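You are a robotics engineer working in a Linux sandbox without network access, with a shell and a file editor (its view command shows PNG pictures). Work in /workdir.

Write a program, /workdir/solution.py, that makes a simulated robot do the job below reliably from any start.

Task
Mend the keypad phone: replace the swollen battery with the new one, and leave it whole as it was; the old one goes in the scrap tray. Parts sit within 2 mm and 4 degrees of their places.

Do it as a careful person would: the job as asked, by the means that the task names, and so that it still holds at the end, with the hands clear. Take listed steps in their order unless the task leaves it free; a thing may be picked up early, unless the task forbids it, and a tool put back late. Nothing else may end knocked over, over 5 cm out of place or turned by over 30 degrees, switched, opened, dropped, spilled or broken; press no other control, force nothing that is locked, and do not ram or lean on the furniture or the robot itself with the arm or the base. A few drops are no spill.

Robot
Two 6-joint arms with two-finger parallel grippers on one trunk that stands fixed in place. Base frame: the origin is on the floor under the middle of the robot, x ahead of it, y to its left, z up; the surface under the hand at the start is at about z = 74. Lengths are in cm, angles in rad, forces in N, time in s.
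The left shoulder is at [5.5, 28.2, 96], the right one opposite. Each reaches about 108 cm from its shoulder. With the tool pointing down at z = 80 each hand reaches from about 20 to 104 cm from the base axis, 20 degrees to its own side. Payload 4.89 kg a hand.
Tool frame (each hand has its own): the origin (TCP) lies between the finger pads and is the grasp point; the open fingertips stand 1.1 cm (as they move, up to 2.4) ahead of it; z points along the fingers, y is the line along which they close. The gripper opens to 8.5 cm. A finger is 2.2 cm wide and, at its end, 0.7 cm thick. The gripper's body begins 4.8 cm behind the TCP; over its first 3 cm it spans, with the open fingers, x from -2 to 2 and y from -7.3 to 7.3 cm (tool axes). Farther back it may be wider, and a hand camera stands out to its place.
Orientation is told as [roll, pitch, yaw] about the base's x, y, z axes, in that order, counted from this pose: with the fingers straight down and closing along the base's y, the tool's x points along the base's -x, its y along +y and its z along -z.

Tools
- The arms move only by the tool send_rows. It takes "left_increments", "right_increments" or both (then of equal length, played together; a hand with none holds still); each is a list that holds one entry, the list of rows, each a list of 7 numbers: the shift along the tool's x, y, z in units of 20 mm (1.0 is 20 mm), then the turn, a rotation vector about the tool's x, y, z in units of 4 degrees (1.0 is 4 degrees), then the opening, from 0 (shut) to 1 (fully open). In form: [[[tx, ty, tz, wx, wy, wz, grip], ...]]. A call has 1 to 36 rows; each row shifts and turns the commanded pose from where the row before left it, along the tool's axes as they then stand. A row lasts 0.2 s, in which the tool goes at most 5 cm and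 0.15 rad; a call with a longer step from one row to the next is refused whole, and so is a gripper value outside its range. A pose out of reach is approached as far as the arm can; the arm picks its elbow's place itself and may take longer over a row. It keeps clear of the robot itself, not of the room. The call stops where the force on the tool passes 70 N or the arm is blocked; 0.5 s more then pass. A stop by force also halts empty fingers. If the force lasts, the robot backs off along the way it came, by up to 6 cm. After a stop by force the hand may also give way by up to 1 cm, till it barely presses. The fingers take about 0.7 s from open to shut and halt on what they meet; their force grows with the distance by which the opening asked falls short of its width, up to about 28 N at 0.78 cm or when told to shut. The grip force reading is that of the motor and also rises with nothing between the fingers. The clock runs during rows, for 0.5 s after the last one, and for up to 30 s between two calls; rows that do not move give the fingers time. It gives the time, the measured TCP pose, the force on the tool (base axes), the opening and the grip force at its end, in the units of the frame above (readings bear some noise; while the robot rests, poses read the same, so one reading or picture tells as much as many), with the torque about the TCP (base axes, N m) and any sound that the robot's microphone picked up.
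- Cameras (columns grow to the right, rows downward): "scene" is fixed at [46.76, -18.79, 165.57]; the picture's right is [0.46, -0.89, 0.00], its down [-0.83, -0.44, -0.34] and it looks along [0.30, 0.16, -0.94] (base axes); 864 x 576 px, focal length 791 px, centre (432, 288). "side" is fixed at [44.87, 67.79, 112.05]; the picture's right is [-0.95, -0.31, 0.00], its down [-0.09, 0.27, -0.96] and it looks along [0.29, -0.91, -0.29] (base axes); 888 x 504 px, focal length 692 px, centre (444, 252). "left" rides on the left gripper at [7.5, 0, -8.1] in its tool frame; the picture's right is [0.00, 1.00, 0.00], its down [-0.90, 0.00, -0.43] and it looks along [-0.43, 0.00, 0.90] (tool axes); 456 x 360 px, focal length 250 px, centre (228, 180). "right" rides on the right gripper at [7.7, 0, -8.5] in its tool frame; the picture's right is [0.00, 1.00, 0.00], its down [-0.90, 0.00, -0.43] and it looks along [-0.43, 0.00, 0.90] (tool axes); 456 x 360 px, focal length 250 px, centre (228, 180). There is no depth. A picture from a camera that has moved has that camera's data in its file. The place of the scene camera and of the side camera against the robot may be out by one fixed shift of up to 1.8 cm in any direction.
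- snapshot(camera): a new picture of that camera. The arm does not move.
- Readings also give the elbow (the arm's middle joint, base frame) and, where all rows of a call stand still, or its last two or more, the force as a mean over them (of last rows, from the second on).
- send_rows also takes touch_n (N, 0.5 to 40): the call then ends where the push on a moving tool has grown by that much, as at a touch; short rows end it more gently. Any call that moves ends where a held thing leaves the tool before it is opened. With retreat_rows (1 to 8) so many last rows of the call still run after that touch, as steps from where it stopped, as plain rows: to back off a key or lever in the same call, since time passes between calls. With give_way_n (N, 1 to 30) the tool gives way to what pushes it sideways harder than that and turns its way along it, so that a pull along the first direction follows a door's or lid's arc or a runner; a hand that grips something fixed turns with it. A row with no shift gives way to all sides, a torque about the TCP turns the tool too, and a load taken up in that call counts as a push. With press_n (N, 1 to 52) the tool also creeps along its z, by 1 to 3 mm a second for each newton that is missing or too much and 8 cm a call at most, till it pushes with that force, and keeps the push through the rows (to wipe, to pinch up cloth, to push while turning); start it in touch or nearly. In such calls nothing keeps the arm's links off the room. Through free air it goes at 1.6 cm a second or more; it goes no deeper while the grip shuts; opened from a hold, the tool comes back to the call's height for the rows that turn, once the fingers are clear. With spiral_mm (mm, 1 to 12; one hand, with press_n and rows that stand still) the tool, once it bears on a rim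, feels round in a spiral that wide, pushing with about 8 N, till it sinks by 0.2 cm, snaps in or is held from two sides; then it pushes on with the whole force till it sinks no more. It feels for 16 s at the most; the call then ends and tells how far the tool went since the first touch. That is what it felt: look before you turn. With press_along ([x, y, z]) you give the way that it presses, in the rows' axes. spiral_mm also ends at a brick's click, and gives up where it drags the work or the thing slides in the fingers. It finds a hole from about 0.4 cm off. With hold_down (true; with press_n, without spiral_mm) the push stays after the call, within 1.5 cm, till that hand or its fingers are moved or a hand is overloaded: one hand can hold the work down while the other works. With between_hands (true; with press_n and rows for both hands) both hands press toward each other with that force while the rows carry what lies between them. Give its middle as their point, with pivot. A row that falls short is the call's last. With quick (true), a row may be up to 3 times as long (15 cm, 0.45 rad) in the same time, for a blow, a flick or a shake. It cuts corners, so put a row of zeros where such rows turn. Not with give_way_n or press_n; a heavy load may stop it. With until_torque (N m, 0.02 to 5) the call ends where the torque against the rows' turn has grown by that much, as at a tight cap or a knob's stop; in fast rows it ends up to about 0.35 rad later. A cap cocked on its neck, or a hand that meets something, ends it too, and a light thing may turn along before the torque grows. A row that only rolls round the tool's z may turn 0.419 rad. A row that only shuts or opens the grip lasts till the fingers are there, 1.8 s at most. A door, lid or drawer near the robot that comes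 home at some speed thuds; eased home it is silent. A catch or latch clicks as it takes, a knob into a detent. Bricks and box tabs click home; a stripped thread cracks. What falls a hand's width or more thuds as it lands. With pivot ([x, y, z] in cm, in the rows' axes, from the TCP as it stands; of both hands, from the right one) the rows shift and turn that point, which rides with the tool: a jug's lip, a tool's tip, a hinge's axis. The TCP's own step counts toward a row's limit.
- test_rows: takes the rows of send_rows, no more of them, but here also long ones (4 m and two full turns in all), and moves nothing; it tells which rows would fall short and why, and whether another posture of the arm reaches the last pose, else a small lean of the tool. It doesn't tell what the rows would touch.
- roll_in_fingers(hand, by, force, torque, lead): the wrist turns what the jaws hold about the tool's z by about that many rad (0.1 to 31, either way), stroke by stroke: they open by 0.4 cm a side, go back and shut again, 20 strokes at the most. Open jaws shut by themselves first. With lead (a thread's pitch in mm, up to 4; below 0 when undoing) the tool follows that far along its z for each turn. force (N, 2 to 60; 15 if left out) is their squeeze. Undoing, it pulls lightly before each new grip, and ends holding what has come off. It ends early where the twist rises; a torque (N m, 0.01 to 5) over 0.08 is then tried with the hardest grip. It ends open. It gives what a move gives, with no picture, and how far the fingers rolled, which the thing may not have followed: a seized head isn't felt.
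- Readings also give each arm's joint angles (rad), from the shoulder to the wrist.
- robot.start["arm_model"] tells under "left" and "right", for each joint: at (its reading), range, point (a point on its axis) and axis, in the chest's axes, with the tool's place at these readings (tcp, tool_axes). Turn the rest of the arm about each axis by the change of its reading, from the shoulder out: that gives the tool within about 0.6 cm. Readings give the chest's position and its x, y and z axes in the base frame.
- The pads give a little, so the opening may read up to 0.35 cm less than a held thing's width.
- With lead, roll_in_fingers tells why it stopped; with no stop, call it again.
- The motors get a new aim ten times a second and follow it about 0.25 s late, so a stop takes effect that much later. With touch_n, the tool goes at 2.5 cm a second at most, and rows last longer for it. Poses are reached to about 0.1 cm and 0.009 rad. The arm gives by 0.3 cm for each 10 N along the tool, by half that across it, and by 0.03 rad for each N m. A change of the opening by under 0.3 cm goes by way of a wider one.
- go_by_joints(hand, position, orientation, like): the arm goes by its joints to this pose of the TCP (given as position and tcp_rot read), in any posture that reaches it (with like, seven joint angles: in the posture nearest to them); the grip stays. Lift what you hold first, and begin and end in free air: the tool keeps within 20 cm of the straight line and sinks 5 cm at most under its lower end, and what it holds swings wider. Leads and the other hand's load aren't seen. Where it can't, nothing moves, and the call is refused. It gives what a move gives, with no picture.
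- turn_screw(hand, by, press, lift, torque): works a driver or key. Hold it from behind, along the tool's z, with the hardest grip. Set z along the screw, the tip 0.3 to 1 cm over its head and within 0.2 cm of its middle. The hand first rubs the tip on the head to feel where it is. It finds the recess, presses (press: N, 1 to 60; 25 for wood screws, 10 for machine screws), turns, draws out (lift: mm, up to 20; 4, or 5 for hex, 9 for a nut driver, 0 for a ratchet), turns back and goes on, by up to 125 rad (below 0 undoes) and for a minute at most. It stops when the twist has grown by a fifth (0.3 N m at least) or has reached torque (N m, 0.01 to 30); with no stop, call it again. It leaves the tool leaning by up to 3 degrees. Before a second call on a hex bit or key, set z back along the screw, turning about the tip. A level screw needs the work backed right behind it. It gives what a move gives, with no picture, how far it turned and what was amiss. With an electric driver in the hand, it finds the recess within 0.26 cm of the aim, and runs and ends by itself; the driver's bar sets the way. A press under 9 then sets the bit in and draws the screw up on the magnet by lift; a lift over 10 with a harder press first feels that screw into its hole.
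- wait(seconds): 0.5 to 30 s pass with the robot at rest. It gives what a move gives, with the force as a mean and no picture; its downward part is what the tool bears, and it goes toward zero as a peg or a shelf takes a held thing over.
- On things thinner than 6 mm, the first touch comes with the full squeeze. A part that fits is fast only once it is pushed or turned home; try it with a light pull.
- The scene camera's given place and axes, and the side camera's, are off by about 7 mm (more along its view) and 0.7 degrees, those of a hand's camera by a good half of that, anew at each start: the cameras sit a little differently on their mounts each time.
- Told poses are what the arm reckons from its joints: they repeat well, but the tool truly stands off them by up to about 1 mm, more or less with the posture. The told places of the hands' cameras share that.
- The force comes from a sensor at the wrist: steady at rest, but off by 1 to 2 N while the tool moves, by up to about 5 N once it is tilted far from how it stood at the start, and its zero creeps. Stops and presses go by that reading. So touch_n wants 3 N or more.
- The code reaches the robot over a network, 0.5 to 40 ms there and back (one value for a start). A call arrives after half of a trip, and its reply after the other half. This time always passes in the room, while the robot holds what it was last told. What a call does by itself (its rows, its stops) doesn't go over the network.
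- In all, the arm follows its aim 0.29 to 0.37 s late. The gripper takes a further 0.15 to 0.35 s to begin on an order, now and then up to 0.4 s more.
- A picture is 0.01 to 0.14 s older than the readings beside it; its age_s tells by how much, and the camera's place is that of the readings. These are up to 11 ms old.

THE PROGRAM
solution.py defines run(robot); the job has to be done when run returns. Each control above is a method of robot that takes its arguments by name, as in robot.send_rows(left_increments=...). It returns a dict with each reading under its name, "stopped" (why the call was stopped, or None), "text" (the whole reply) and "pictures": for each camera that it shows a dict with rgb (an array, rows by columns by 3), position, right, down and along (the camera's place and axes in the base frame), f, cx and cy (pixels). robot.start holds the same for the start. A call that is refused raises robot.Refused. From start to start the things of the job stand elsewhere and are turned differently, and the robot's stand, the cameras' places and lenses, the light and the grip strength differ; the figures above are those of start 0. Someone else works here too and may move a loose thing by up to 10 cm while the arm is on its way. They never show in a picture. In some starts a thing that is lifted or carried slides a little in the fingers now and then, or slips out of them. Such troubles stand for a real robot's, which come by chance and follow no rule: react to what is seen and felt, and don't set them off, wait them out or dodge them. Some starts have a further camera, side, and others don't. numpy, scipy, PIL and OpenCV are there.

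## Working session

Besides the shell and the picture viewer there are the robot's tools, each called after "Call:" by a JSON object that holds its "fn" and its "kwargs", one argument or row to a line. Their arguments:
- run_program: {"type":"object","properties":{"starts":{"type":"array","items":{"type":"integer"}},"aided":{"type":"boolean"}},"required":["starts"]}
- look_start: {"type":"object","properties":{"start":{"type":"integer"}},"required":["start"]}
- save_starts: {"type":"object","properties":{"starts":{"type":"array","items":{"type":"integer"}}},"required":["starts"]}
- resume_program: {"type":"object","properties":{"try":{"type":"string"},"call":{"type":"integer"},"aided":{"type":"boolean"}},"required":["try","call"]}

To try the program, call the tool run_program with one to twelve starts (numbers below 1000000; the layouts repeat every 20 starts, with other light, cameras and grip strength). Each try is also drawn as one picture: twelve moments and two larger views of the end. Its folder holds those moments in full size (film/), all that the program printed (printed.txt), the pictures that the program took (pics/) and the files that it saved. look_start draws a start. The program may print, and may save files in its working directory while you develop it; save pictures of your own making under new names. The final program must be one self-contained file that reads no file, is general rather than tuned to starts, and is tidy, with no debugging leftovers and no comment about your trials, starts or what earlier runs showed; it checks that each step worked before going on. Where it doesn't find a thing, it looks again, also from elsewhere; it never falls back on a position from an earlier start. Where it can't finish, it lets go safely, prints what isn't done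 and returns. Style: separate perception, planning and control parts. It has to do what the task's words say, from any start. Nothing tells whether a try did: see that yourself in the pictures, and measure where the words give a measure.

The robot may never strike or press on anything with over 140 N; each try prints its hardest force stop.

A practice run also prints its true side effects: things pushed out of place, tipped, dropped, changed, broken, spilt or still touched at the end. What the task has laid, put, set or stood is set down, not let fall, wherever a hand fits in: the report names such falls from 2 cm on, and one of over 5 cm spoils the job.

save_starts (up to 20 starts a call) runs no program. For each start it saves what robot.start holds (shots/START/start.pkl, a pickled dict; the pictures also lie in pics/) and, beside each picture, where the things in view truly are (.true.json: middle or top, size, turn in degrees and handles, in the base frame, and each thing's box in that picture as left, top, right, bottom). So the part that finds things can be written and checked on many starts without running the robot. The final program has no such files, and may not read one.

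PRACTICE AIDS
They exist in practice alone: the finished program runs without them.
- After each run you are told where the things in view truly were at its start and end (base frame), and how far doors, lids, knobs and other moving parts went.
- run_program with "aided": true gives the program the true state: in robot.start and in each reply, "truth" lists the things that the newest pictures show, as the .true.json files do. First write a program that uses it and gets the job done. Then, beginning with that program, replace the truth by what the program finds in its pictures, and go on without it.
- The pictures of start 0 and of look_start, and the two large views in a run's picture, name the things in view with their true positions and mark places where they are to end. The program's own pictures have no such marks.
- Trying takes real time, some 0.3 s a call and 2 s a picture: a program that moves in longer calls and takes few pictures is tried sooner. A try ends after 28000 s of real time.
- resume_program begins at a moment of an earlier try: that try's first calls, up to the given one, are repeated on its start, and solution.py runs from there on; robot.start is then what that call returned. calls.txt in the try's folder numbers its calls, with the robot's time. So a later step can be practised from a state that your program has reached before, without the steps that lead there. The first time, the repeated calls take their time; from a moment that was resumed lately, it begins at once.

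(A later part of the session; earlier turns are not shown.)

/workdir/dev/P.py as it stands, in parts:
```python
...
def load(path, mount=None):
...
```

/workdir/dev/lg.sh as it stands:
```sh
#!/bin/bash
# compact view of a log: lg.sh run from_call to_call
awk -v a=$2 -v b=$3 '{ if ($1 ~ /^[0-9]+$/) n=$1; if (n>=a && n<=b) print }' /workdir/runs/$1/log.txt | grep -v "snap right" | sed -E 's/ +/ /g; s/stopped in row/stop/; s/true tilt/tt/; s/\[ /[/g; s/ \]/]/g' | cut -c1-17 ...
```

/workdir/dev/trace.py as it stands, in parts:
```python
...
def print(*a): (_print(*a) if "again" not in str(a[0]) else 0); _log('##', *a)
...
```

Call:
{"fn": "run_program", "kwargs": {
  "starts": [30,31,32,33,34,35,36,37,38,39],
  "aided": true
}}

```text
start 30: the program ran to its end; ended at 212 s after 121 calls; force stops 0; side effects: none; picture: runs/072_start30/film.png
truly, at the start (base frame, cm): keypad phone middle [62.4, -9.4, 75.0], turned -110.0 degrees; new battery middle [56.5, 7.7, 75.6], turned -101.0 degrees; yellow back cover middle [61.9, -10.7, 75.5], turned -110.0 degrees; scrap top [62.5, -27.0, 74.4], turned -90.0 degrees; tool housing middle [65.5, 20.0, 79.0], turned -90.0 degrees; collet middle [52.5, 20.0, 75.1], turned -90.0 degrees; nose piece middle [46.2, 20.0, 75.6], turned -90.0 degrees; knurled chuck nut middle [59.0, 23.5, 75.3], turned -90.0 degrees; battery board middle [56.5, 7.7, 74.6], turned -101.0 degrees; winding rod middle [65.6, 26.9, 79.2], turned -90.0 degrees; grey parts board middle [56.0, 23.5, 75.4], turned -90.0 degrees; chuck body middle [52.5, 27.0, 75.4], turned -90.0 degrees; ball bearing middle [46.2, 27.0, 75.5], turned -90.0 degrees; scrap tray middle [62.5, -27.0, 75.2], turned -90.0 degrees; leaflet middle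 [83.4, 38.5, 87.3], turned -90.0 degrees; leaflet middle [84.7, -16.5, 87.3], turned -101.0 degrees
truly, at the end (base frame, cm): keypad phone middle [62.4, -9.4, 75.0], turned -110.0 degrees; new battery middle [62.0, -10.7, 75.3], turned -110.0 degrees; yellow back cover middle [61.9, -10.7, 75.5], turned -110.0 degrees; swollen battery middle [62.5, -27.0, 74.7], turned 90.0 degrees; scrap top [62.5, -27.0, 74.4], turned -90.0 degrees; grey parts board middle [56.0, 53.5, 74.6], turned -90.0 degrees; gearbox middle [65.5, 50.0, 76.6], turned -90.0 degrees; scrap tray middle [62.5, -27.0, 75.2], turned -90.0 degrees; ball bearing middle [46.2, 27.0, 75.5], turned -90.0 degrees; chuck body middle [52.5, 27.0, 75.4], turned -90.0 degrees; winding rod middle [65.6, 26.9, 79.2], turned -90.0 degrees; grey parts board middle [56.0, 23.5, 75.4], turned -90.0 degrees; nose piece middle [46.2, 20.0, 75.6], turned -90.0 degrees; knurled chuck nut middle [59.0, 23.5, 75.3], turned -90.0 degrees; collet middle [52.5, 20.0, 75.1], turned -90.0 degrees; cleaned phone frame middle [66.0, -72.3, 75.7], turned -90.0 degrees
The phone has its new battery and is closed; the old one is in the scrap tray.

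start 31: the program ran to its end; ended at 422 s after 233 calls; force stops 0; side effects: none; picture: runs/072_start31/film.png
truly, at the start (base frame, cm): keypad phone middle [59.4, 13.0, 75.0], turned -78.0 degrees; new battery middle [72.8, 23.9, 75.6], turned -78.0 degrees; yellow back cover middle [59.7, 11.6, 75.5], turned -78.0 degrees; scrap top [67.5, -7.0, 74.4], turned -90.0 degrees; winding rod middle [70.6, 46.9, 79.2], turned -90.0 degrees; tool housing middle [70.5, 40.0, 79.0], turned -90.0 degrees; knurled chuck nut middle [64.0, 43.5, 75.3], turned -90.0 degrees; chuck body middle [57.5, 47.0, 75.4], turned -90.0 degrees; grey parts board middle [61.0, 43.5, 75.4], turned -90.0 degrees; collet middle [57.5, 40.0, 75.1], turned -90.0 degrees; scrap tray middle [67.5, -7.0, 75.2], turned -90.0 degrees; ball bearing middle [51.2, 47.0, 75.5], turned -90.0 degrees; nose piece middle [51.2, 40.0, 75.6], turned -90.0 degrees; leaflet middle [88.4, 58.5, 87.3], turned -90.0 degrees; battery board middle [72.8, 23.9, 74.6], turned -78.0 degrees; gearbox middle [70.5, 70.0, 76.6], turned -90.0 degrees
truly, at the end (base frame, cm): keypad phone middle [59.5, 13.1, 75.0], turned -78.0 degrees; new battery middle [59.7, 11.7, 75.3], turned -78.0 degrees; yellow back cover middle [59.7, 11.7, 75.5], turned -78.0 degrees; swollen battery middle [67.4, -7.0, 74.7], turned 90.0 degrees; scrap top [67.5, -7.0, 74.4], turned -90.0 degrees; ball bearing middle [51.2, 47.0, 75.5], turned -90.0 degrees; nose piece middle [51.2, 40.0, 75.6], turned -90.0 degrees; chuck body middle [57.5, 47.0, 75.4], turned -90.0 degrees; collet middle [57.5, 40.0, 75.1], turned -90.0 degrees; grey parts board middle [61.0, 43.5, 75.4], turned -90.0 degrees; knurled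 chuck nut middle [64.0, 43.5, 75.3], turned -90.0 degrees; winding rod middle [70.6, 46.9, 79.2], turned -90.0 degrees; cleaned phone frame middle [71.0, -52.3, 75.7], turned -90.0 degrees; tool housing middle [70.5, 40.0, 79.0], turned -90.0 degrees; grey parts board middle [61.0, 73.5, 74.6], turned -90.0 degrees; gearbox middle [70.5, 70.0, 76.6], turned -90.0 degrees
The phone has its new battery and is closed; the old one is in the scrap tray.

start 32: the program ran to its end; ended at 169 s after 100 calls; force stops 0; side effects: none; picture: runs/072_start32/film.png
truly, at the start (base frame, cm): keypad phone middle [72.6, -8.6, 75.0], turned -101.0 degrees; new battery middle [60.9, 11.1, 75.6], turned -118.0 degrees; yellow back cover middle [72.3, -10.0, 75.5], turned -101.0 degrees; scrap top [60.7, -8.2, 74.4], turned -179.0 degrees; tool housing middle [70.5, 25.0, 79.0], turned -90.0 degrees; winding rod middle [70.6, 31.9, 79.2], turned -90.0 degrees; knurled chuck nut middle [64.0, 28.5, 75.3], turned -90.0 degrees; grey parts board middle [61.0, 28.5, 75.4], turned -90.0 degrees; collet middle [57.5, 25.0, 75.1], turned -90.0 degrees; chuck body middle [57.5, 32.0, 75.4], turned -90.0 degrees; nose piece middle [51.2, 25.0, 75.6], turned -90.0 degrees; leaflet middle [88.4, 43.5, 87.3], turned -90.0 degrees; battery board middle [60.9, 11.1, 74.6], turned -118.0 degrees; ball bearing middle [51.2, 32.0, 75.5], turned -90.0 degrees; scrap tray middle [60.7, -8.2, 75.2], turned -179.0 degrees; gearbox middle [70.5, 55.0, 76.6], turned -90.0 degrees
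truly, at the end (base frame, cm): keypad phone middle [72.5, -8.2, 75.0], turned -101.0 degrees; new battery middle [60.9, 11.1, 75.6], turned -118.0 degrees; battery seal middle [70.0, -23.1, 75.5], turned 168.0 degrees; yellow back cover middle [70.1, -23.0, 74.5], turned -101.0 degrees; swollen battery middle [72.1, -9.5, 75.5], turned 168.0 degrees; scrap top [60.7, -8.2, 74.4], turned -179.0 degrees; grey parts board middle [61.0, 58.5, 74.6], turned -90.0 degrees; ball bearing middle [51.2, 32.0, 75.5], turned -90.0 degrees; chuck body middle [57.5, 32.0, 75.4], turned -90.0 degrees; gearbox middle [70.5, 55.0, 76.6], turned -90.0 degrees; nose piece middle [51.2, 25.0, 75.6], turned -90.0 degrees; grey parts board middle [61.0, 28.5, 75.4], turned -90.0 degrees; winding rod middle [70.6, 31.9, 79.2], turned -90.0 degrees; collet middle [57.5, 25.0, 75.1], turned -90.0 degrees; knurled chuck nut middle [64.0, 28.5, 75.3], turned -90.0 degrees; cleaned phone frame middle [71.0, -67.3, 75.7], turned -90.0 degrees
Stopped at putting the old battery in the scrap tray: the old battery is nowhere to be seen.
Not done: putting the old battery in the scrap tray; fitting the new battery; fitting the seal; fitting the back cover.

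start 33: the program ran to its end; ended at 216 s after 121 calls; force stops 0; side effects: none; picture: runs/072_start33/film.png
truly, at the start (base frame, cm): keypad phone middle [76.0, -0.6, 75.0], turned -98.0 degrees; new battery middle [65.1, 16.3, 75.6], turned -117.0 degrees; yellow back cover middle [75.8, -1.9, 75.5], turned -98.0 degrees; scrap top [77.5, -17.0, 74.4], turned -90.0 degrees; nose piece middle [61.2, 30.0, 75.6], turned -90.0 degrees; battery board middle [65.1, 16.3, 74.6], turned -117.0 degrees; ball bearing middle [61.2, 37.0, 75.5], turned -90.0 degrees; chuck body middle [67.5, 37.0, 75.4], turned -90.0 degrees; grey parts board middle [71.0, 33.5, 75.4], turned -90.0 degrees; knurled chuck nut middle [74.0, 33.5, 75.3], turned -90.0 degrees; tool housing middle [80.5, 30.0, 79.0], turned -90.0 degrees; scrap tray middle [77.5, -17.0, 75.2], turned -90.0 degrees; winding rod middle [80.6, 36.9, 79.2], turned -90.0 degrees; leaflet middle [97.3, -6.9, 87.3], turned -85.0 degrees
truly, at the end (base frame, cm): keypad phone middle [76.1, -0.6, 75.0], turned -98.0 degrees; new battery middle [75.9, -2.0, 75.3], turned -98.0 degrees; yellow back cover middle [75.9, -2.0, 75.5], turned -98.0 degrees; swollen battery middle [77.5, -17.0, 74.7], turned 90.0 degrees; scrap top [77.5, -17.0, 74.4], turned -90.0 degrees; ball bearing middle [61.2, 37.0, 75.5], turned -90.0 degrees; nose piece middle [61.2, 30.0, 75.6], turned -90.0 degrees; chuck body middle [67.5, 37.0, 75.4], turned -90.0 degrees; grey parts board middle [71.0, 63.5, 74.6], turned -90.0 degrees; collet middle [67.5, 30.0, 75.1], turned -90.0 degrees; grey parts board middle [71.0, 33.5, 75.4], turned -90.0 degrees; knurled chuck nut middle [74.0, 33.5, 75.3], turned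 -90.0 degrees; winding rod middle [80.6, 36.9, 79.2], turned -90.0 degrees; gearbox middle [80.5, 60.0, 76.6], turned -90.0 degrees
The phone has its new battery and is closed; the old one is in the scrap tray.

start 34: the program ran to its end; ended at 210 s after 121 calls; force stops 0; side effects: none; picture: runs/072_start34/film.png
truly, at the start (base frame, cm): keypad phone middle [77.4, 2.9, 75.0], turned -126.0 degrees; new battery middle [69.5, 20.7, 75.6], turned -103.0 degrees; yellow back cover middle [76.5, 1.7, 75.5], turned -126.0 degrees; scrap top [77.5, -12.0, 74.4], turned -90.0 degrees; tool housing middle [80.5, 35.0, 79.0], turned -90.0 degrees; collet middle [67.5, 35.0, 75.1], turned -90.0 degrees; winding rod middle [80.6, 41.9, 79.2], turned -90.0 degrees; knurled chuck nut middle [74.0, 38.5, 75.3], turned -90.0 degrees; nose piece middle [61.2, 35.0, 75.6], turned -90.0 degrees; grey parts board middle [71.0, 38.5, 75.4], turned -90.0 degrees; battery board middle [69.5, 20.7, 74.6], turned -103.0 degrees; chuck body middle [67.5, 42.0, 75.4], turned -90.0 degrees; ball bearing middle [61.2, 42.0, 75.5], turned -90.0 degrees; scrap tray middle [77.5, -12.0, 75.2], turned -90.0 degrees; leaflet middle [98.4, 53.5, 87.3], turned -90.0 degrees; cleaned phone frame middle [81.0, -57.3, 75.7], turned -90.0 degrees
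truly, at the end (base frame, cm): keypad phone middle [77.3, 2.8, 75.0], turned -125.0 degrees; new battery middle [76.6, 1.6, 75.3], turned -125.0 degrees; yellow back cover middle [76.5, 1.6, 75.5], turned -125.0 degrees; swollen battery middle [77.5, -12.1, 74.7], turned 90.0 degrees; scrap top [77.5, -12.0, 74.4], turned -90.0 degrees; ball bearing middle [61.2, 42.0, 75.5], turned -90.0 degrees; nose piece middle [61.2, 35.0, 75.6], turned -90.0 degrees; chuck body middle [67.5, 42.0, 75.4], turned -90.0 degrees; collet middle [67.5, 35.0, 75.1], turned -90.0 degrees; grey parts board middle [71.0, 38.5, 75.4], turned -90.0 degrees; grey parts board middle [71.0, 68.5, 74.6], turned -90.0 degrees; knurled chuck nut middle [74.0, 38.5, 75.3], turned -90.0 degrees; cleaned phone frame middle [81.0, -57.3, 75.7], turned -90.0 degrees; winding rod middle [80.6, 41.9, 79.2], turned -90.0 degrees
The phone has its new battery and is closed; the old one is in the scrap tray.

start 35: the program ran to its end; ended at 264 s after 154 calls; force stops 0; side effects: none; picture: runs/072_start35/film.png
truly, at the start (base frame, cm): keypad phone middle [58.2, -9.8, 75.0], turned -159.0 degrees; new battery middle [63.6, 9.1, 75.6], turned -122.0 degrees; yellow back cover middle [56.9, -10.3, 75.5], turned -159.0 degrees; scrap top [62.5, -22.0, 74.4], turned -90.0 degrees; tool housing middle [65.5, 25.0, 79.0], turned -90.0 degrees; battery board middle [63.6, 9.1, 74.6], turned -122.0 degrees; nose piece middle [46.2, 25.0, 75.6], turned -90.0 degrees; knurled chuck nut middle [59.0, 28.5, 75.3], turned -90.0 degrees; winding rod middle [65.6, 31.9, 79.2], turned -90.0 degrees; grey parts board middle [56.0, 28.5, 75.4], turned -90.0 degrees; chuck body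 middle [52.5, 32.0, 75.4], turned -90.0 degrees; ball bearing middle [46.2, 32.0, 75.5], turned -90.0 degrees; scrap tray middle [62.5, -22.0, 75.2], turned -90.0 degrees; cleaned phone frame middle [66.0, -67.3, 75.7], turned -90.0 degrees; leaflet middle [87.6, -10.4, 87.3], turned -91.0 degrees
truly, at the end (base frame, cm): keypad phone middle [58.3, -9.7, 75.0], turned -158.0 degrees; new battery middle [57.0, -10.2, 75.3], turned -159.0 degrees; yellow back cover middle [57.0, -10.2, 75.5], turned -158.0 degrees; swollen battery middle [62.5, -21.9, 74.7], turned 90.0 degrees; scrap top [62.5, -22.0, 74.4], turned -90.0 degrees; grey parts board middle [56.0, 58.5, 74.6], turned -90.0 degrees; ball bearing middle [46.2, 32.0, 75.5], turned -90.0 degrees; gearbox middle [65.5, 55.0, 76.6], turned -90.0 degrees; chuck body middle [52.5, 32.0, 75.4], turned -90.0 degrees; scrap tray middle [62.5, -22.0, 75.2], turned -90.0 degrees; winding rod middle [65.6, 31.9, 79.2], turned -90.0 degrees; nose piece middle [46.2, 25.0, 75.6], turned -90.0 degrees; grey parts board middle [56.0, 28.5, 75.4], turned -90.0 degrees; knurled chuck nut middle [59.0, 28.5, 75.3], turned -90.0 degrees; cleaned phone frame middle [66.0, -67.3, 75.7], turned -90.0 degrees; tool housing middle [65.5, 25.0, 79.0], turned -90.0 degrees
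The phone has its new battery and is closed; the old one is in the scrap tray.

start 36: the program ran to its end; ended at 262 s after 143 calls; force stops 0; side effects: none; picture: runs/072_start36/film.png
truly, at the start (base frame, cm): keypad phone middle [66.4, 3.3, 75.0], turned -104.0 degrees; new battery middle [78.6, 12.5, 75.6], turned -58.0 degrees; yellow back cover middle [66.0, 2.0, 75.5], turned -104.0 degrees; scrap top [77.5, -22.0, 74.4], turned -90.0 degrees; nose piece middle [61.2, 25.0, 75.6], turned -90.0 degrees; tool housing middle [80.5, 25.0, 79.0], turned -90.0 degrees; chuck body middle [67.5, 32.0, 75.4], turned -90.0 degrees; ball bearing middle [61.2, 32.0, 75.5], turned -90.0 degrees; knurled chuck nut middle [74.0, 28.5, 75.3], turned -90.0 degrees; winding rod middle [80.6, 31.9, 79.2], turned -90.0 degrees; grey parts board middle [71.0, 28.5, 75.4], turned -90.0 degrees; scrap tray middle [77.5, -22.0, 75.2], turned -90.0 degrees; battery board middle [78.6, 12.5, 74.6], turned -58.0 degrees; leaflet middle [98.4, 43.5, 87.3], turned -90.0 degrees; gearbox middle [80.5, 55.0, 76.6], turned -90.0 degrees; cleaned phone frame middle [81.0, -67.3, 75.7], turned -90.0 degrees
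truly, at the end (base frame, cm): keypad phone middle [66.3, 3.0, 75.0], turned -104.0 degrees; new battery middle [66.0, 1.7, 75.3], turned -104.0 degrees; battery seal middle [65.9, 1.7, 75.4], turned -104.0 degrees; yellow back cover middle [66.0, 1.7, 75.5], turned -104.0 degrees; swollen battery middle [77.5, -22.1, 74.7], turned 90.0 degrees; scrap top [77.5, -22.0, 74.4], turned -90.0 degrees; ball bearing middle [61.2, 32.0, 75.5], turned -90.0 degrees; grey parts board middle [71.0, 58.5, 74.6], turned -90.0 degrees; chuck body middle [67.5, 32.0, 75.4], turned -90.0 degrees; nose piece middle [61.2, 25.0, 75.6], turned -90.0 degrees; scrap tray middle [77.5, -22.0, 75.2], turned -90.0 degrees; collet middle [67.5, 25.0, 75.1], turned -90.0 degrees; gearbox middle [80.5, 55.0, 76.6], turned -90.0 degrees; grey parts board middle [71.0, 28.5, 75.4], turned -90.0 degrees
The phone has its new battery and is closed; the old one is in the scrap tray.

start 37: the program ran to its end; ended at 219 s after 127 calls; force stops 0; side effects: none; picture: runs/072_start37/film.png
truly, at the start (base frame, cm): keypad phone middle [47.5, 14.7, 75.0], turned -91.0 degrees; new battery middle [61.1, 14.9, 75.6], turned -119.0 degrees; yellow back cover middle [47.4, 13.3, 75.5], turned -91.0 degrees; scrap top [62.5, -17.0, 74.4], turned -90.0 degrees; winding rod middle [65.6, 36.9, 79.2], turned -90.0 degrees; leaflet middle [83.4, 48.5, 87.3], turned -90.0 degrees; tool housing middle [65.5, 30.0, 79.0], turned -90.0 degrees; scrap tray middle [62.5, -17.0, 75.2], turned -90.0 degrees; knurled chuck nut middle [59.0, 33.5, 75.3], turned -90.0 degrees; gearbox middle [65.5, 60.0, 76.6], turned -90.0 degrees; chuck body middle [52.5, 37.0, 75.4], turned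 -90.0 degrees; grey parts board middle [56.0, 33.5, 75.4], turned -90.0 degrees; ball bearing middle [46.2, 37.0, 75.5], turned -90.0 degrees; leaflet middle [85.8, -6.5, 87.3], turned -76.0 degrees; grey parts board middle [56.0, 63.5, 74.6], turned -90.0 degrees; nose piece middle [46.2, 30.0, 75.6], turned -90.0 degrees
truly, at the end (base frame, cm): keypad phone middle [47.3, 14.7, 75.0], turned -91.0 degrees; new battery middle [47.3, 13.3, 75.3], turned -91.0 degrees; yellow back cover middle [47.3, 13.3, 75.5], turned -91.0 degrees; swollen battery middle [62.3, -17.1, 74.7], turned 90.0 degrees; scrap top [62.5, -17.0, 74.4], turned -90.0 degrees; ball bearing middle [46.2, 37.0, 75.5], turned -90.0 degrees; chuck body middle [52.5, 37.0, 75.4], turned -90.0 degrees; grey parts board middle [56.0, 63.5, 74.6], turned -90.0 degrees; winding rod middle [65.6, 36.9, 79.2], turned -90.0 degrees; nose piece middle [46.2, 30.0, 75.6], turned -90.0 degrees; gearbox middle [65.5, 60.0, 76.6], turned -90.0 degrees; grey parts board middle [56.0, 33.5, 75.4], turned -90.0 degrees; knurled chuck nut middle [59.0, 33.5, 75.3], turned -90.0 degrees; cleaned phone frame middle [66.0, -62.3, 75.7], turned -90.0 degrees; tool housing middle [65.5, 30.0, 79.0], turned -90.0 degrees; scrap tray middle [62.5, -17.0, 75.2], turned -90.0 degrees
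The phone has its new battery and is closed; the old one is in the scrap tray.

start 38: the program ran to its end; ended at 244 s after 149 calls; force stops 0; side effects: none; picture: runs/072_start38/film.png
truly, at the start (base frame, cm): keypad phone middle [67.7, 1.6, 75.0], turned -109.0 degrees; new battery middle [64.9, 16.6, 75.6], turned -92.0 degrees; yellow back cover middle [67.2, 0.2, 75.5], turned -109.0 degrees; scrap top [72.5, -17.0, 74.4], turned -90.0 degrees; collet middle [62.5, 30.0, 75.1], turned -90.0 degrees; tool housing middle [75.5, 30.0, 79.0], turned -90.0 degrees; nose piece middle [56.2, 30.0, 75.6], turned -90.0 degrees; knurled chuck nut middle [69.0, 33.5, 75.3], turned -90.0 degrees; grey parts board middle [66.0, 33.5, 75.4], turned -90.0 degrees; winding rod middle [75.6, 36.9, 79.2], turned -90.0 degrees; chuck body middle [62.5, 37.0, 75.4], turned -90.0 degrees; ball bearing middle [56.2, 37.0, 75.5], turned -90.0 degrees; battery board middle [64.9, 16.6, 74.6], turned -92.0 degrees; scrap tray middle [72.5, -17.0, 75.2], turned -90.0 degrees; leaflet middle [93.4, 48.5, 87.3], turned -90.0 degrees; gearbox middle [75.5, 60.0, 76.6], turned -90.0 degrees
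truly, at the end (base frame, cm): keypad phone middle [67.7, 1.7, 75.0], turned -109.0 degrees; new battery middle [67.3, 0.3, 75.3], turned -109.0 degrees; yellow back cover middle [67.3, 0.4, 75.5], turned -109.0 degrees; swollen battery middle [72.4, -16.9, 74.7], turned 90.0 degrees; scrap top [72.5, -17.0, 74.4], turned -90.0 degrees; ball bearing middle [56.2, 37.0, 75.5], turned -90.0 degrees; chuck body middle [62.5, 37.0, 75.4], turned -90.0 degrees; nose piece middle [56.2, 30.0, 75.6], turned -90.0 degrees; grey parts board middle [66.0, 63.5, 74.6], turned -90.0 degrees; collet middle [62.5, 30.0, 75.1], turned -90.0 degrees; grey parts board middle [66.0, 33.5, 75.4], turned -90.0 degrees; knurled chuck nut middle [69.0, 33.5, 75.3], turned -90.0 degrees; winding rod middle [75.6, 36.9, 79.2], turned -90.0 degrees; gearbox middle [75.5, 60.0, 76.6], turned -90.0 degrees; cleaned phone frame middle [76.0, -62.3, 75.7], turned -90.0 degrees; scrap tray middle [72.5, -17.0, 75.2], turned -90.0 degrees
The phone has its new battery and is closed; the old one is in the scrap tray.

start 39: the program ran to its end; ended at 234 s after 135 calls; force stops 0; side effects: none; picture: runs/072_start39/film.png
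truly, at the start (base frame, cm): keypad phone middle [65.7, -10.3, 75.0], turned -141.0 degrees; new battery middle [59.1, 5.2, 75.6], turned -119.0 degrees; yellow back cover middle [64.6, -11.2, 75.5], turned -141.0 degrees; scrap top [67.5, -27.0, 74.4], turned -90.0 degrees; tool housing middle [70.5, 20.0, 79.0], turned -90.0 degrees; collet middle [57.5, 20.0, 75.1], turned -90.0 degrees; winding rod middle [70.6, 26.9, 79.2], turned -90.0 degrees; battery board middle [59.1, 5.2, 74.6], turned -119.0 degrees; knurled chuck nut middle [64.0, 23.5, 75.3], turned -90.0 degrees; grey parts board middle [61.0, 23.5, 75.4], turned -90.0 degrees; nose piece middle [51.2, 20.0, 75.6], turned -90.0 degrees; chuck body middle [57.5, 27.0, 75.4], turned -90.0 degrees; ball bearing middle [51.2, 27.0, 75.5], turned -90.0 degrees; scrap tray middle [67.5, -27.0, 75.2], turned -90.0 degrees; leaflet middle [88.4, 38.5, 87.3], turned -90.0 degrees; cleaned phone frame middle [71.0, -72.3, 75.7], turned -90.0 degrees
truly, at the end (base frame, cm): keypad phone middle [65.6, -10.0, 75.0], turned -139.0 degrees; new battery middle [64.6, -10.9, 75.3], turned -140.0 degrees; yellow back cover middle [64.6, -10.9, 75.5], turned -140.0 degrees; swollen battery middle [67.5, -26.9, 74.7], turned 91.0 degrees; scrap top [67.5, -27.0, 74.4], turned -90.0 degrees; grey parts board middle [61.0, 53.5, 74.6], turned -90.0 degrees; scrap tray middle [67.5, -27.0, 75.2], turned -90.0 degrees; gearbox middle [70.5, 50.0, 76.6], turned -90.0 degrees; ball bearing middle [51.2, 27.0, 75.5], turned -90.0 degrees; chuck body middle [57.5, 27.0, 75.4], turned -90.0 degrees; nose piece middle [51.2, 20.0, 75.6], turned -90.0 degrees; winding rod middle [70.6, 26.9, 79.2], turned -90.0 degrees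; grey parts board middle [61.0, 23.5, 75.4], turned -90.0 degrees; knurled chuck nut middle [64.0, 23.5, 75.3], turned -90.0 degrees; collet middle [57.5, 20.0, 75.1], turned -90.0 degrees
The phone has its new battery and is closed; the old one is in the scrap tray.
```

```bash
cd /workdir && python3 dev/sm.py 072 | cut -c1-600; dev/lg.sh 072_start32 56 100 | grep -v "^ [0-9]" | cut -c1-260 | head -24;  python3 - <<'E'
import pickle, cv2, numpy as np, glob
ims=[]
for r,n in (('072_start32',66),('072_start32',68),('072_start32',70)):
    f=sorted(glob.glob(f'runs/{r}/s*.pkl')); f=[x for x in f if int(x[-7:-4])>=n-1][0]; print(f)
    ims.append(pickle.load(open(f,'rb'))['pic']['rgb'])
cv2.imwrite('/tmp/m.png',np.hstack(ims)[...,::-1])
E
```

```text
072_start30 COV <pop> 0.06 COV LOO <pop> FREE across FREE liftoff FREE SCRAP -0.00 SCRAP NB 0.12 NB SE 0.62 SE press <snap> SE BC <snap> -0.01 BC
072_start31 COV <pop> 0.01 COV LOO <pop> FREE across FREE liftoff !left@61 FREE -0.10 FREE search SCRAP -0.01 SCRAP NB search fetch layout !left@111 NB fetch [@132 did not shut on new b.] NB fetch layout 0.38 NB 0.10 NB SE SE search !left@174 SE SE layout -0.08 NB SE 0.57 SE press <snap> SE BC <snap> -0.00 BC
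072_start32 COV <pop> -0.05 COV LOO <pop> FREE across FREE liftoff FREE SCRAP search [@98 Stopped at putting old b in scrap tray: old b is nowhere to be seen.] [@98 Not done: putting old b in scrap tray; fitting new b; fitting seal; fitting back cover.]
072_start33 COV <pop> 0.04 COV LOO <pop> FREE across FREE liftoff FREE SCRAP 0.01 SCRAP NB 0.04 NB SE 0.63 SE press <snap> SE BC <snap> 0.02 BC
072_start34 COV <pop> 0.10 COV LOO <pop> FREE across FREE liftoff FREE SCRAP 0.01 SCRAP NB 0.05 NB SE 0.63 SE press <snap> SE BC <snap> 0.03 BC
072_start35 COV <pop> 0.03 COV LOO <pop> FREE across FREE liftoff FREE SCRAP -0.00 SCRAP NB -0.01 NB SE UNCOVER LOO FREE 0.00 FREE NB SE SE !left@127 0.63 SE press <snap> SE BC <snap> 0.00 BC
072_start36 COV <pop> 0.01 COV LOO <pop> FREE across FREE liftoff FREE SCRAP 0.03 SCRAP NB fetch layout !left@94 NB 0.11 NB SE 0.62 SE press <snap> SE BC <snap> -0.00 BC
072_start37 COV <pop> 0.03 COV LOO <pop> FREE across FREE liftoff FREE SCRAP 0.03 SCRAP NB 0.12 NB SE 0.61 SE press <snap> SE BC <snap> 0.00 BC
072_start38 COV <pop> 0.03 COV LOO <pop> FREE across FREE liftoff FREE SCRAP 0.01 SCRAP NB search search 0.04 NB SE search search 0.62 SE press <snap> SE BC search search <snap> 0.01 BC
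072_start39 COV <pop> 0.02 COV LOO <pop> FREE across FREE liftoff FREE SCRAP 0.02 SCRAP NB 0.02 NB SE !left@95 SE 0.48 SE press <snap> SE BC 0.17 <snap> 0.00 BC
 find seal: [72. -9.49 75.23] yaw 168.2 tilt 0.0 ERR [0.01 -0. 0.03] +0.2 tt 0 q=[0.81, 1.0, 0.81, 0.81, 0.81]
 find phone: [72.22 -9.63 74.03] yaw -101.5 tilt 0.0 ERR [0.05 -0. 0.03] -0.5 tt 0 q=[0.99]
 find back cover: [70. -23.02 74.03] yaw -101.3 tilt 0.0 ERR [0.01 0.01 0.03] -0.3 tt 0 q=[0.32, 0.82, 0.34, 1.0]
lift_seal_off
free_battery old battery
 find old battery: [70.55 -20.21 74.3] yaw -9.9 tilt 19.8 ERR [-0.71 10.79 -0.9] -177.9 tt 0 q=[0.0, 0.0, 0.0, 0.68, 0.0, 0.0, 0.75, 0.0, 0.75, 0.17, 0.87]
 find seal: None q=[]
scrap_old_battery
 find old battery: None (true [72.1, -9.5, 75.5] 168.0 t0) q=[0.1, 0.0, 0.0, 0.0, 0.0, 0.0, 0.0, 0.0, 0.0, 0.0, 0.0, 0.0, 0.0, 0.0, 0.0, 0.0, 0.0, 0.0, 0.0, 0.0, 0.0]
search old battery
 find old battery: None (true [72.1, -9.5, 75.5] 168.0 t0) q=[0.39, 0.13, 0.12, 0.15, 0.13, 0.27, 0.16, 0.15, 0.15, 0.16, 0.27, 0.33, 0.33, 0.33, 0.33, 0.33, 0.37, 0.18, 0.0, 
 find old battery: None (true [72.1, -9.5, 75.5] 168.0 t0) q=[0.38, 0.0, 0.0, 0.0, 0.0, 0.0, 0.0, 0.0, 0.0, 0.0, 0.0, 0.0, 0.0, 0.0, 0.0, 0.33, 0.0, 0.2, 0.0, 0.0, 0.4]
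 find old battery: None (true [72.1, -9.5, 75.5] 168.0 t0) q=[0.34, 0.4, 0.4, 0.4, 0.4, 0.46, 0.44, 0.45, 0.45, 0.45, 0.33, 0.51, 0.54, 0.43, 0.41, 0.48, 0.63, 0.63, 0.0, 0.44
 find old battery: None (true [72.1, -9.5, 75.5] 168.0 t0) q=[0.2, 0.58, 0.58, 0.58, 0.58, 0.58, 0.2, 0.21, 0.21, 0.2, 0.22, 0.59, 0.6, 0.57, 0.54, 0.57, 0.0, 0.0, 0.0, 0.57, 
 find old battery: None (true [72.1, -9.5, 75.5] 168.0 t0) q=[0.12, 0.0, 0.0, 0.0, 0.0, 0.0, 0.0, 0.0, 0.0, 0.0, 0.0, 0.0, 0.0, 0.0, 0.0, 0.0]
 find old battery: None (true [72.1, -9.5, 75.5] 168.0 t0) q=[0.3, 0.0, 0.0, 0.0, 0.0, 0.0, 0.0, 0.0, 0.0, 0.0, 0.0, 0.0, 0.0, 0.0, 0.0, 0.0]
 find old battery: None (true [72.1, -9.5, 75.5] 168.0 t0) q=[0.2, 0.0, 0.23, 0.0, 0.0, 0.0, 0.0, 0.0, 0.0, 0.0, 0.0, 0.0, 0.0, 0.0, 0.0, 0.0]
 find old battery: None (true [72.1, -9.5, 75.5] 168.0 t0) q=[0.5]
 find old battery: None (true [72.1, -9.5, 75.5] 168.0 t0) q=[0.41, 0.0, 0.0, 0.0, 0.0, 0.0, 0.0, 0.0, 0.0, 0.0, 0.0, 0.0, 0.0, 0.0, 0.0, 0.0, 0.0, 0.0, 0.0, 0.0, 0.0]
 find old battery: None (true [72.1, -9.5, 75.5] 168.0 t0) q=[0.0]
 find old battery: None (true [72.1, -9.5, 75.5] 168.0 t0) q=[0.0, 0.0, 0.36, 0.0, 0.36, 0.38, 0.37, 0.21, 0.0, 0.0, 0.0, 0.31, 0.0, 0.0, 0.0, 0.26]
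 find old battery: None (true [72.1, -9.5, 75.5] 168.0 t0) q=[0.0, 0.0, 0.0, 0.0, 0.0, 0.0, 0.0, 0.0, 0.0, 0.0, 0.0, 0.0, 0.0, 0.0, 0.0, 0.0, 0.0, 0.0, 0.0, 0.0, 0.0, 0.0, 0.0
 find old battery: None (true [72.1, -9.5, 75.5] 168.0 t0) q=[0.22]
 find old battery: None (true [72.1, -9.5, 75.5] 168.0 t0) q=[0.0]
runs/072_start32/s066.pkl
runs/072_start32/s068.pkl
runs/072_start32/s070.pkl
```

View /tmp/m.png

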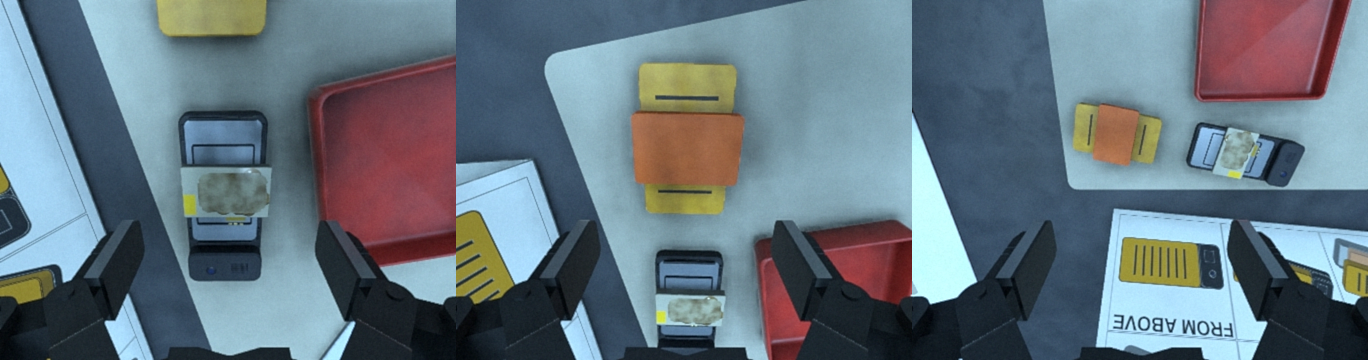

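```bash
cd /workdir && wc -l src/*.py && cat src/a_geometry.py src/b_parts.py
```

```text
  106 src/a_geometry.py
  148 src/b_parts.py
  356 src/c_perception.py
  249 src/d_planning.py
  120 src/e_control.py
  627 src/f_job.py
 1606 total
"""Replace the swollen battery of a keypad phone.

The left hand holds the phone down while the right one pulls the back cover off and loosens
the rubber seal. The old battery sticks in the seal, so both are laid across the phone, and
the seal is lifted off onto the cover with a light grip. The old battery goes to the scrap
tray, and the new battery, the seal and the cover go into the phone in that order.

Lengths are in cm, angles in rad, forces in N.
"""
import copy
import math
from collections import namedtuple

import cv2
import numpy as np
from scipy.optimize import least_squares
from scipy.spatial.transform import Rotation

# ======================================================================================
# Geometry
# ======================================================================================

UP = np.array([0.0, 0.0, 1.0])
FINGERS_DOWN = np.diag([-1.0, 1.0, -1.0])
FULLY_OPEN = 8.5
TABLE_HEIGHT = 74.0


def turn(vector):
    return Rotation.from_rotvec(vector).as_matrix()


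def turn_vector(matrix):
    return Rotation.from_matrix(matrix).as_rotvec()


def wrap(angle, period=2 * math.pi):
    return (angle + period / 2) % period - period / 2


class Frame:
    """A rigid pose. `a @ b` chains two poses, `a(points)` maps points out of the frame."""

    def __init__(self, position, axes):
        self.position = np.array(position, float)
        self.axes = np.array(axes, float)

    @classmethod
    def level(cls, x=0.0, y=0.0, z=0.0, yaw=0.0):
        return cls([x, y, z], turn(yaw * UP))

    def __matmul__(self, other):
        return Frame(self(other.position), self.axes @ other.axes)

    def __call__(self, points):
        return np.asarray(points) @ self.axes.T + self.position

    def inverse(self):
        return Frame(-self.axes.T @ self.position, self.axes.T)

    def shifted(self, offset):
        return Frame(self.position + offset, self.axes)

    def at_height(self, z):
        return self.shifted((z - self.z) * UP)

    def levelled(self, z):
        return Frame.level(*self.position[:2], z, self.yaw)

    def distance(self, other):
        """Distance in the plane of the table."""
        return float(np.linalg.norm((self.position - other.position)[:2]))

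    @property
    def z(self):
        return float(self.position[2])

    @property
    def yaw(self):
        return math.atan2(self.axes[1, 0], self.axes[0, 0])

    @property
    def tilt(self):
        return math.acos(min(1.0, abs(self.axes[2, 2])))


def fingertip_reach(opening):
    """How far the fingertips stand ahead of the TCP; the finger links swing on an arc."""
    return math.sqrt(5.715 ** 2 - (opening / 2 - 0.49) ** 2) - 3.245


def grid(xs, ys, zs):
    return np.array([[x, y, z] for x in xs for y in ys for z in zs], float)


def finger_hulls(opening):
    """Corner points, in the tool frame, that enclose each finger and its links."""
    tip, inner = fingertip_reach(opening), opening / 2
    pad = grid((-1.25, 1.25), (inner - 0.1, inner + 1.0), (tip + 0.2, tip - 4.0))
    base = grid((-1.5, 1.5), (inner - 0.1, inner + 1.6), (tip - 3.8, tip - 6.0))
    knuckle = grid((-1.5, 1.5), (inner + 1.4, inner + 3.1), (tip - 4.7, tip - 6.0))
    root = grid((-2.1, 2.1), (0.8, 7.0), (-6.6, -7.2))
    parts = [pad, np.vstack([base, knuckle]), np.vstack([knuckle, base[1::2], root])]
    return [part * [1, side, 1] for part in parts for side in (-1, 1)]


# ======================================================================================
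# The things of the job
#
# A thing's frame lies in the middle of its underside, with x running from the phone's
# head to its foot. The phone's own frame lies under the middle of its battery bay.
# ======================================================================================

# Points that show (or do not show) a colour; they find a thing roughly. The points come
# in layers of height, and it is enough if one layer agrees.
Patch = namedtuple('Patch', 'layers colour present')
# Points along an edge of a face that is `colour`; they place a thing exactly. An edge
# with a wall of the same colour below it is seen at the wall's foot from that side.
Edge = namedtuple('Edge', 'points outward wall colour')
Thing = namedtuple('Thing', 'name size symmetric patches edges')

SIDES = {'head': (-1, 0), 'foot': (1, 0), 'left': (0, 1), 'right': (0, -1)}


def area(xs, ys, z, colour, present=True, count=5):
    points = grid(np.linspace(*xs, count + 1), np.linspace(*ys, count), [z])
    return Patch([points], colour, present)


def border(xs, ys, zs, margin, colour, present):
    """A ring of points around a rectangle; a negative margin puts it inside."""
    xs, ys = (xs[0] - margin, xs[1] + margin), (ys[0] - margin, ys[1] + margin)
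    layers = [np.vstack([grid(np.linspace(*xs, 9)[1:-1], ys, [z]),
                         grid(xs, np.linspace(*ys, 7)[1:-1], [z])]) for z in zs]
    return Patch(layers, colour, present)


def outline(xs, ys, z, colour, wall=0.0, corner=0.2, sides=tuple(SIDES)):
    edges = []
    for side in sides:
        nx, ny = SIDES[side]
        low, high = ys if nx else xs
        inset = min(corner, (high - low) / 2)
        run = np.linspace(low + inset, high - inset, 1 + int((high - low - 2 * inset) / 0.25))
        points = grid([xs[nx > 0]], run, [z]) if nx else grid(run, [ys[ny > 0]], [z])
        edges.append(Edge(points, np.array([nx, ny, 0.0]), wall, colour))
    return edges


def span(length):
    return -length / 2, length / 2


def plain_patches(size, colour):
    """Patches for a box that is all of one colour."""
    xs, ys, top = span(size[0]), span(size[1]), size[2]
    return [area(span(size[0] * 0.7), span(size[1] * 0.7), top, colour),
            border(xs, ys, [top], -0.3, colour, True),
            border(xs, ys, [0.0, top], 0.4, colour, False)]


COVER_SIZE = (9.6, 5.4, 1.05)
SEAL_SIZE = (6.3, 4.3, 0.9)
BATTERY_SIZE = (5.6, 3.6, 0.6)
TRAY_SIZE = (13.0, 11.0, 2.4)
TRAY_FLOOR = 0.4
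PEDESTAL_HEIGHT = 1.3
BAY_FLOOR = 1.0
BAY_RIM = 0.2
PHONE_TOP = BAY_FLOOR + COVER_SIZE[2]
PHONE_SIZE = (12.4, 5.4, PHONE_TOP)
PHONE_X, PHONE_Y = (-7.6, 4.8), span(5.4)
HEAD_X = (-7.6, -4.8)
CONTACT_X, CONTACT_Y = (-2.73, -1.99), (-1.56, -0.07)


def stripe_edges(z):
    return [edge for x in range(-3, 4)
            for edge in outline((x - 0.12, x + 0.12), span(3.6), z, 'dark')]


def battery_contact():
    return area((CONTACT_X[0] + 0.2, CONTACT_X[1] - 0.2), (CONTACT_Y[0] + 0.2, CONTACT_Y[1] - 0.2),
                BATTERY_SIZE[2], 'yellow', count=3)


HEAD_PATCH = area((-7.2, -5.2), span(4.4), PHONE_TOP, 'dark')
HEAD_EDGES = outline(HEAD_X, PHONE_Y, PHONE_TOP - 0.1, 'dark', PHONE_TOP - 0.2, 0.8,
                     ('head', 'left', 'right'))

CLOSED_PHONE = Thing(
    'phone', PHONE_SIZE, False,
    [area(span(7.0), span(4.0), PHONE_TOP, 'yellow'), HEAD_PATCH,
     border(span(9.6), PHONE_Y, [PHONE_TOP], -0.3, 'yellow', True),
     border(span(9.6), PHONE_Y, [BAY_FLOOR, PHONE_TOP], 0.4, 'yellow', False)],
    stripe_edges(PHONE_TOP) + HEAD_EDGES
    + outline(span(9.6), PHONE_Y, PHONE_TOP - 0.1, 'yellow', 0.95, 0.8, ('left', 'right')))

OPEN_PHONE = Thing(
    'phone', PHONE_SIZE, False,
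    [HEAD_PATCH, border(span(9.6), PHONE_Y, [BAY_FLOOR], -0.17, 'dark', True),
     border(PHONE_X, PHONE_Y, [0.0, PHONE_TOP], 0.5, 'dark', False)],
    HEAD_EDGES
    + outline(span(9.6), PHONE_Y, BAY_FLOOR - 0.1, 'dark', 0.8, 0.8, ('foot', 'left', 'right'))
    + outline(span(8.86), span(4.63), BAY_FLOOR, 'light', 0.0, 1.2, ('head', 'left', 'right')))

COVER = Thing(
    'back cover', COVER_SIZE, True, plain_patches(COVER_SIZE, 'yellow'),
    stripe_edges(COVER_SIZE[2])
    + outline(span(9.6), span(5.4), COVER_SIZE[2] - 0.1, 'yellow', 0.95, 0.8))


def seal_of_width(width):
    """The seal is soft: between the fingers it is as narrow as their opening."""
    length, _, height = SEAL_SIZE
    return Thing('seal', (length, width, height), True,
                 plain_patches((length, width, height), 'orange'),
                 outline(span(length), span(width + 0.02), height - 0.02, 'orange', height - 0.02, 0.5))


SEAL = seal_of_width(SEAL_SIZE[1])

NEW_BATTERY = Thing(
    'new battery', BATTERY_SIZE, False,
    [battery_contact(), border(span(5.6), span(3.6), [0.6], -0.3, 'blue', True),
     border(span(5.6), span(3.6), [0.6], 0.4, 'blue', False)],
    outline(span(5.47), span(3.47), 0.6, 'blue')
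    + outline(CONTACT_X, CONTACT_Y, 0.6, 'yellow'))

OLD_BATTERY = Thing(
    'old battery', BATTERY_SIZE, False,
    [battery_contact(), area((-1.4, 2.0), span(2.0), 0.6, 'stain'),
     area((-2.6, -2.2), (0.3, 1.5), 0.6, 'grey', count=3),
     area((-1.7, 2.4), span(2.8), 0.6, 'grey')],
    outline(span(5.58), span(3.58), 0.6, 'light') + outline(CONTACT_X, CONTACT_Y, 0.6, 'yellow'))

TRAY = Thing(
    'scrap tray', TRAY_SIZE, True, plain_patches(TRAY_SIZE, 'red'),
    outline(span(13.0), span(11.0), TRAY_SIZE[2] - 0.1, 'red', 1.5, 1.2))

# Plain blocks that are never looked for, but can carry a part or be in a finger's way.
PEDESTAL = Thing('pedestal', (3.6, 2.0, PEDESTAL_HEIGHT), True, [], [])
PHONE_BAY = Thing('bay', (9.6, 5.4, BAY_FLOOR + BAY_RIM), True, [], [])
PHONE_HEAD = Thing('head', (2.8, 5.4, PHONE_TOP), True, [], [])

LOOSE_PARTS = (COVER.name, SEAL.name, NEW_BATTERY.name, OLD_BATTERY.name)


def body_corners(thing, margin=0.0):
    length, width, height = thing.size
    xs = PHONE_X if thing.name == 'phone' else span(length)
    return grid((xs[0] - margin, xs[1] + margin), span(width + 2 * margin), (0.0, height))
```

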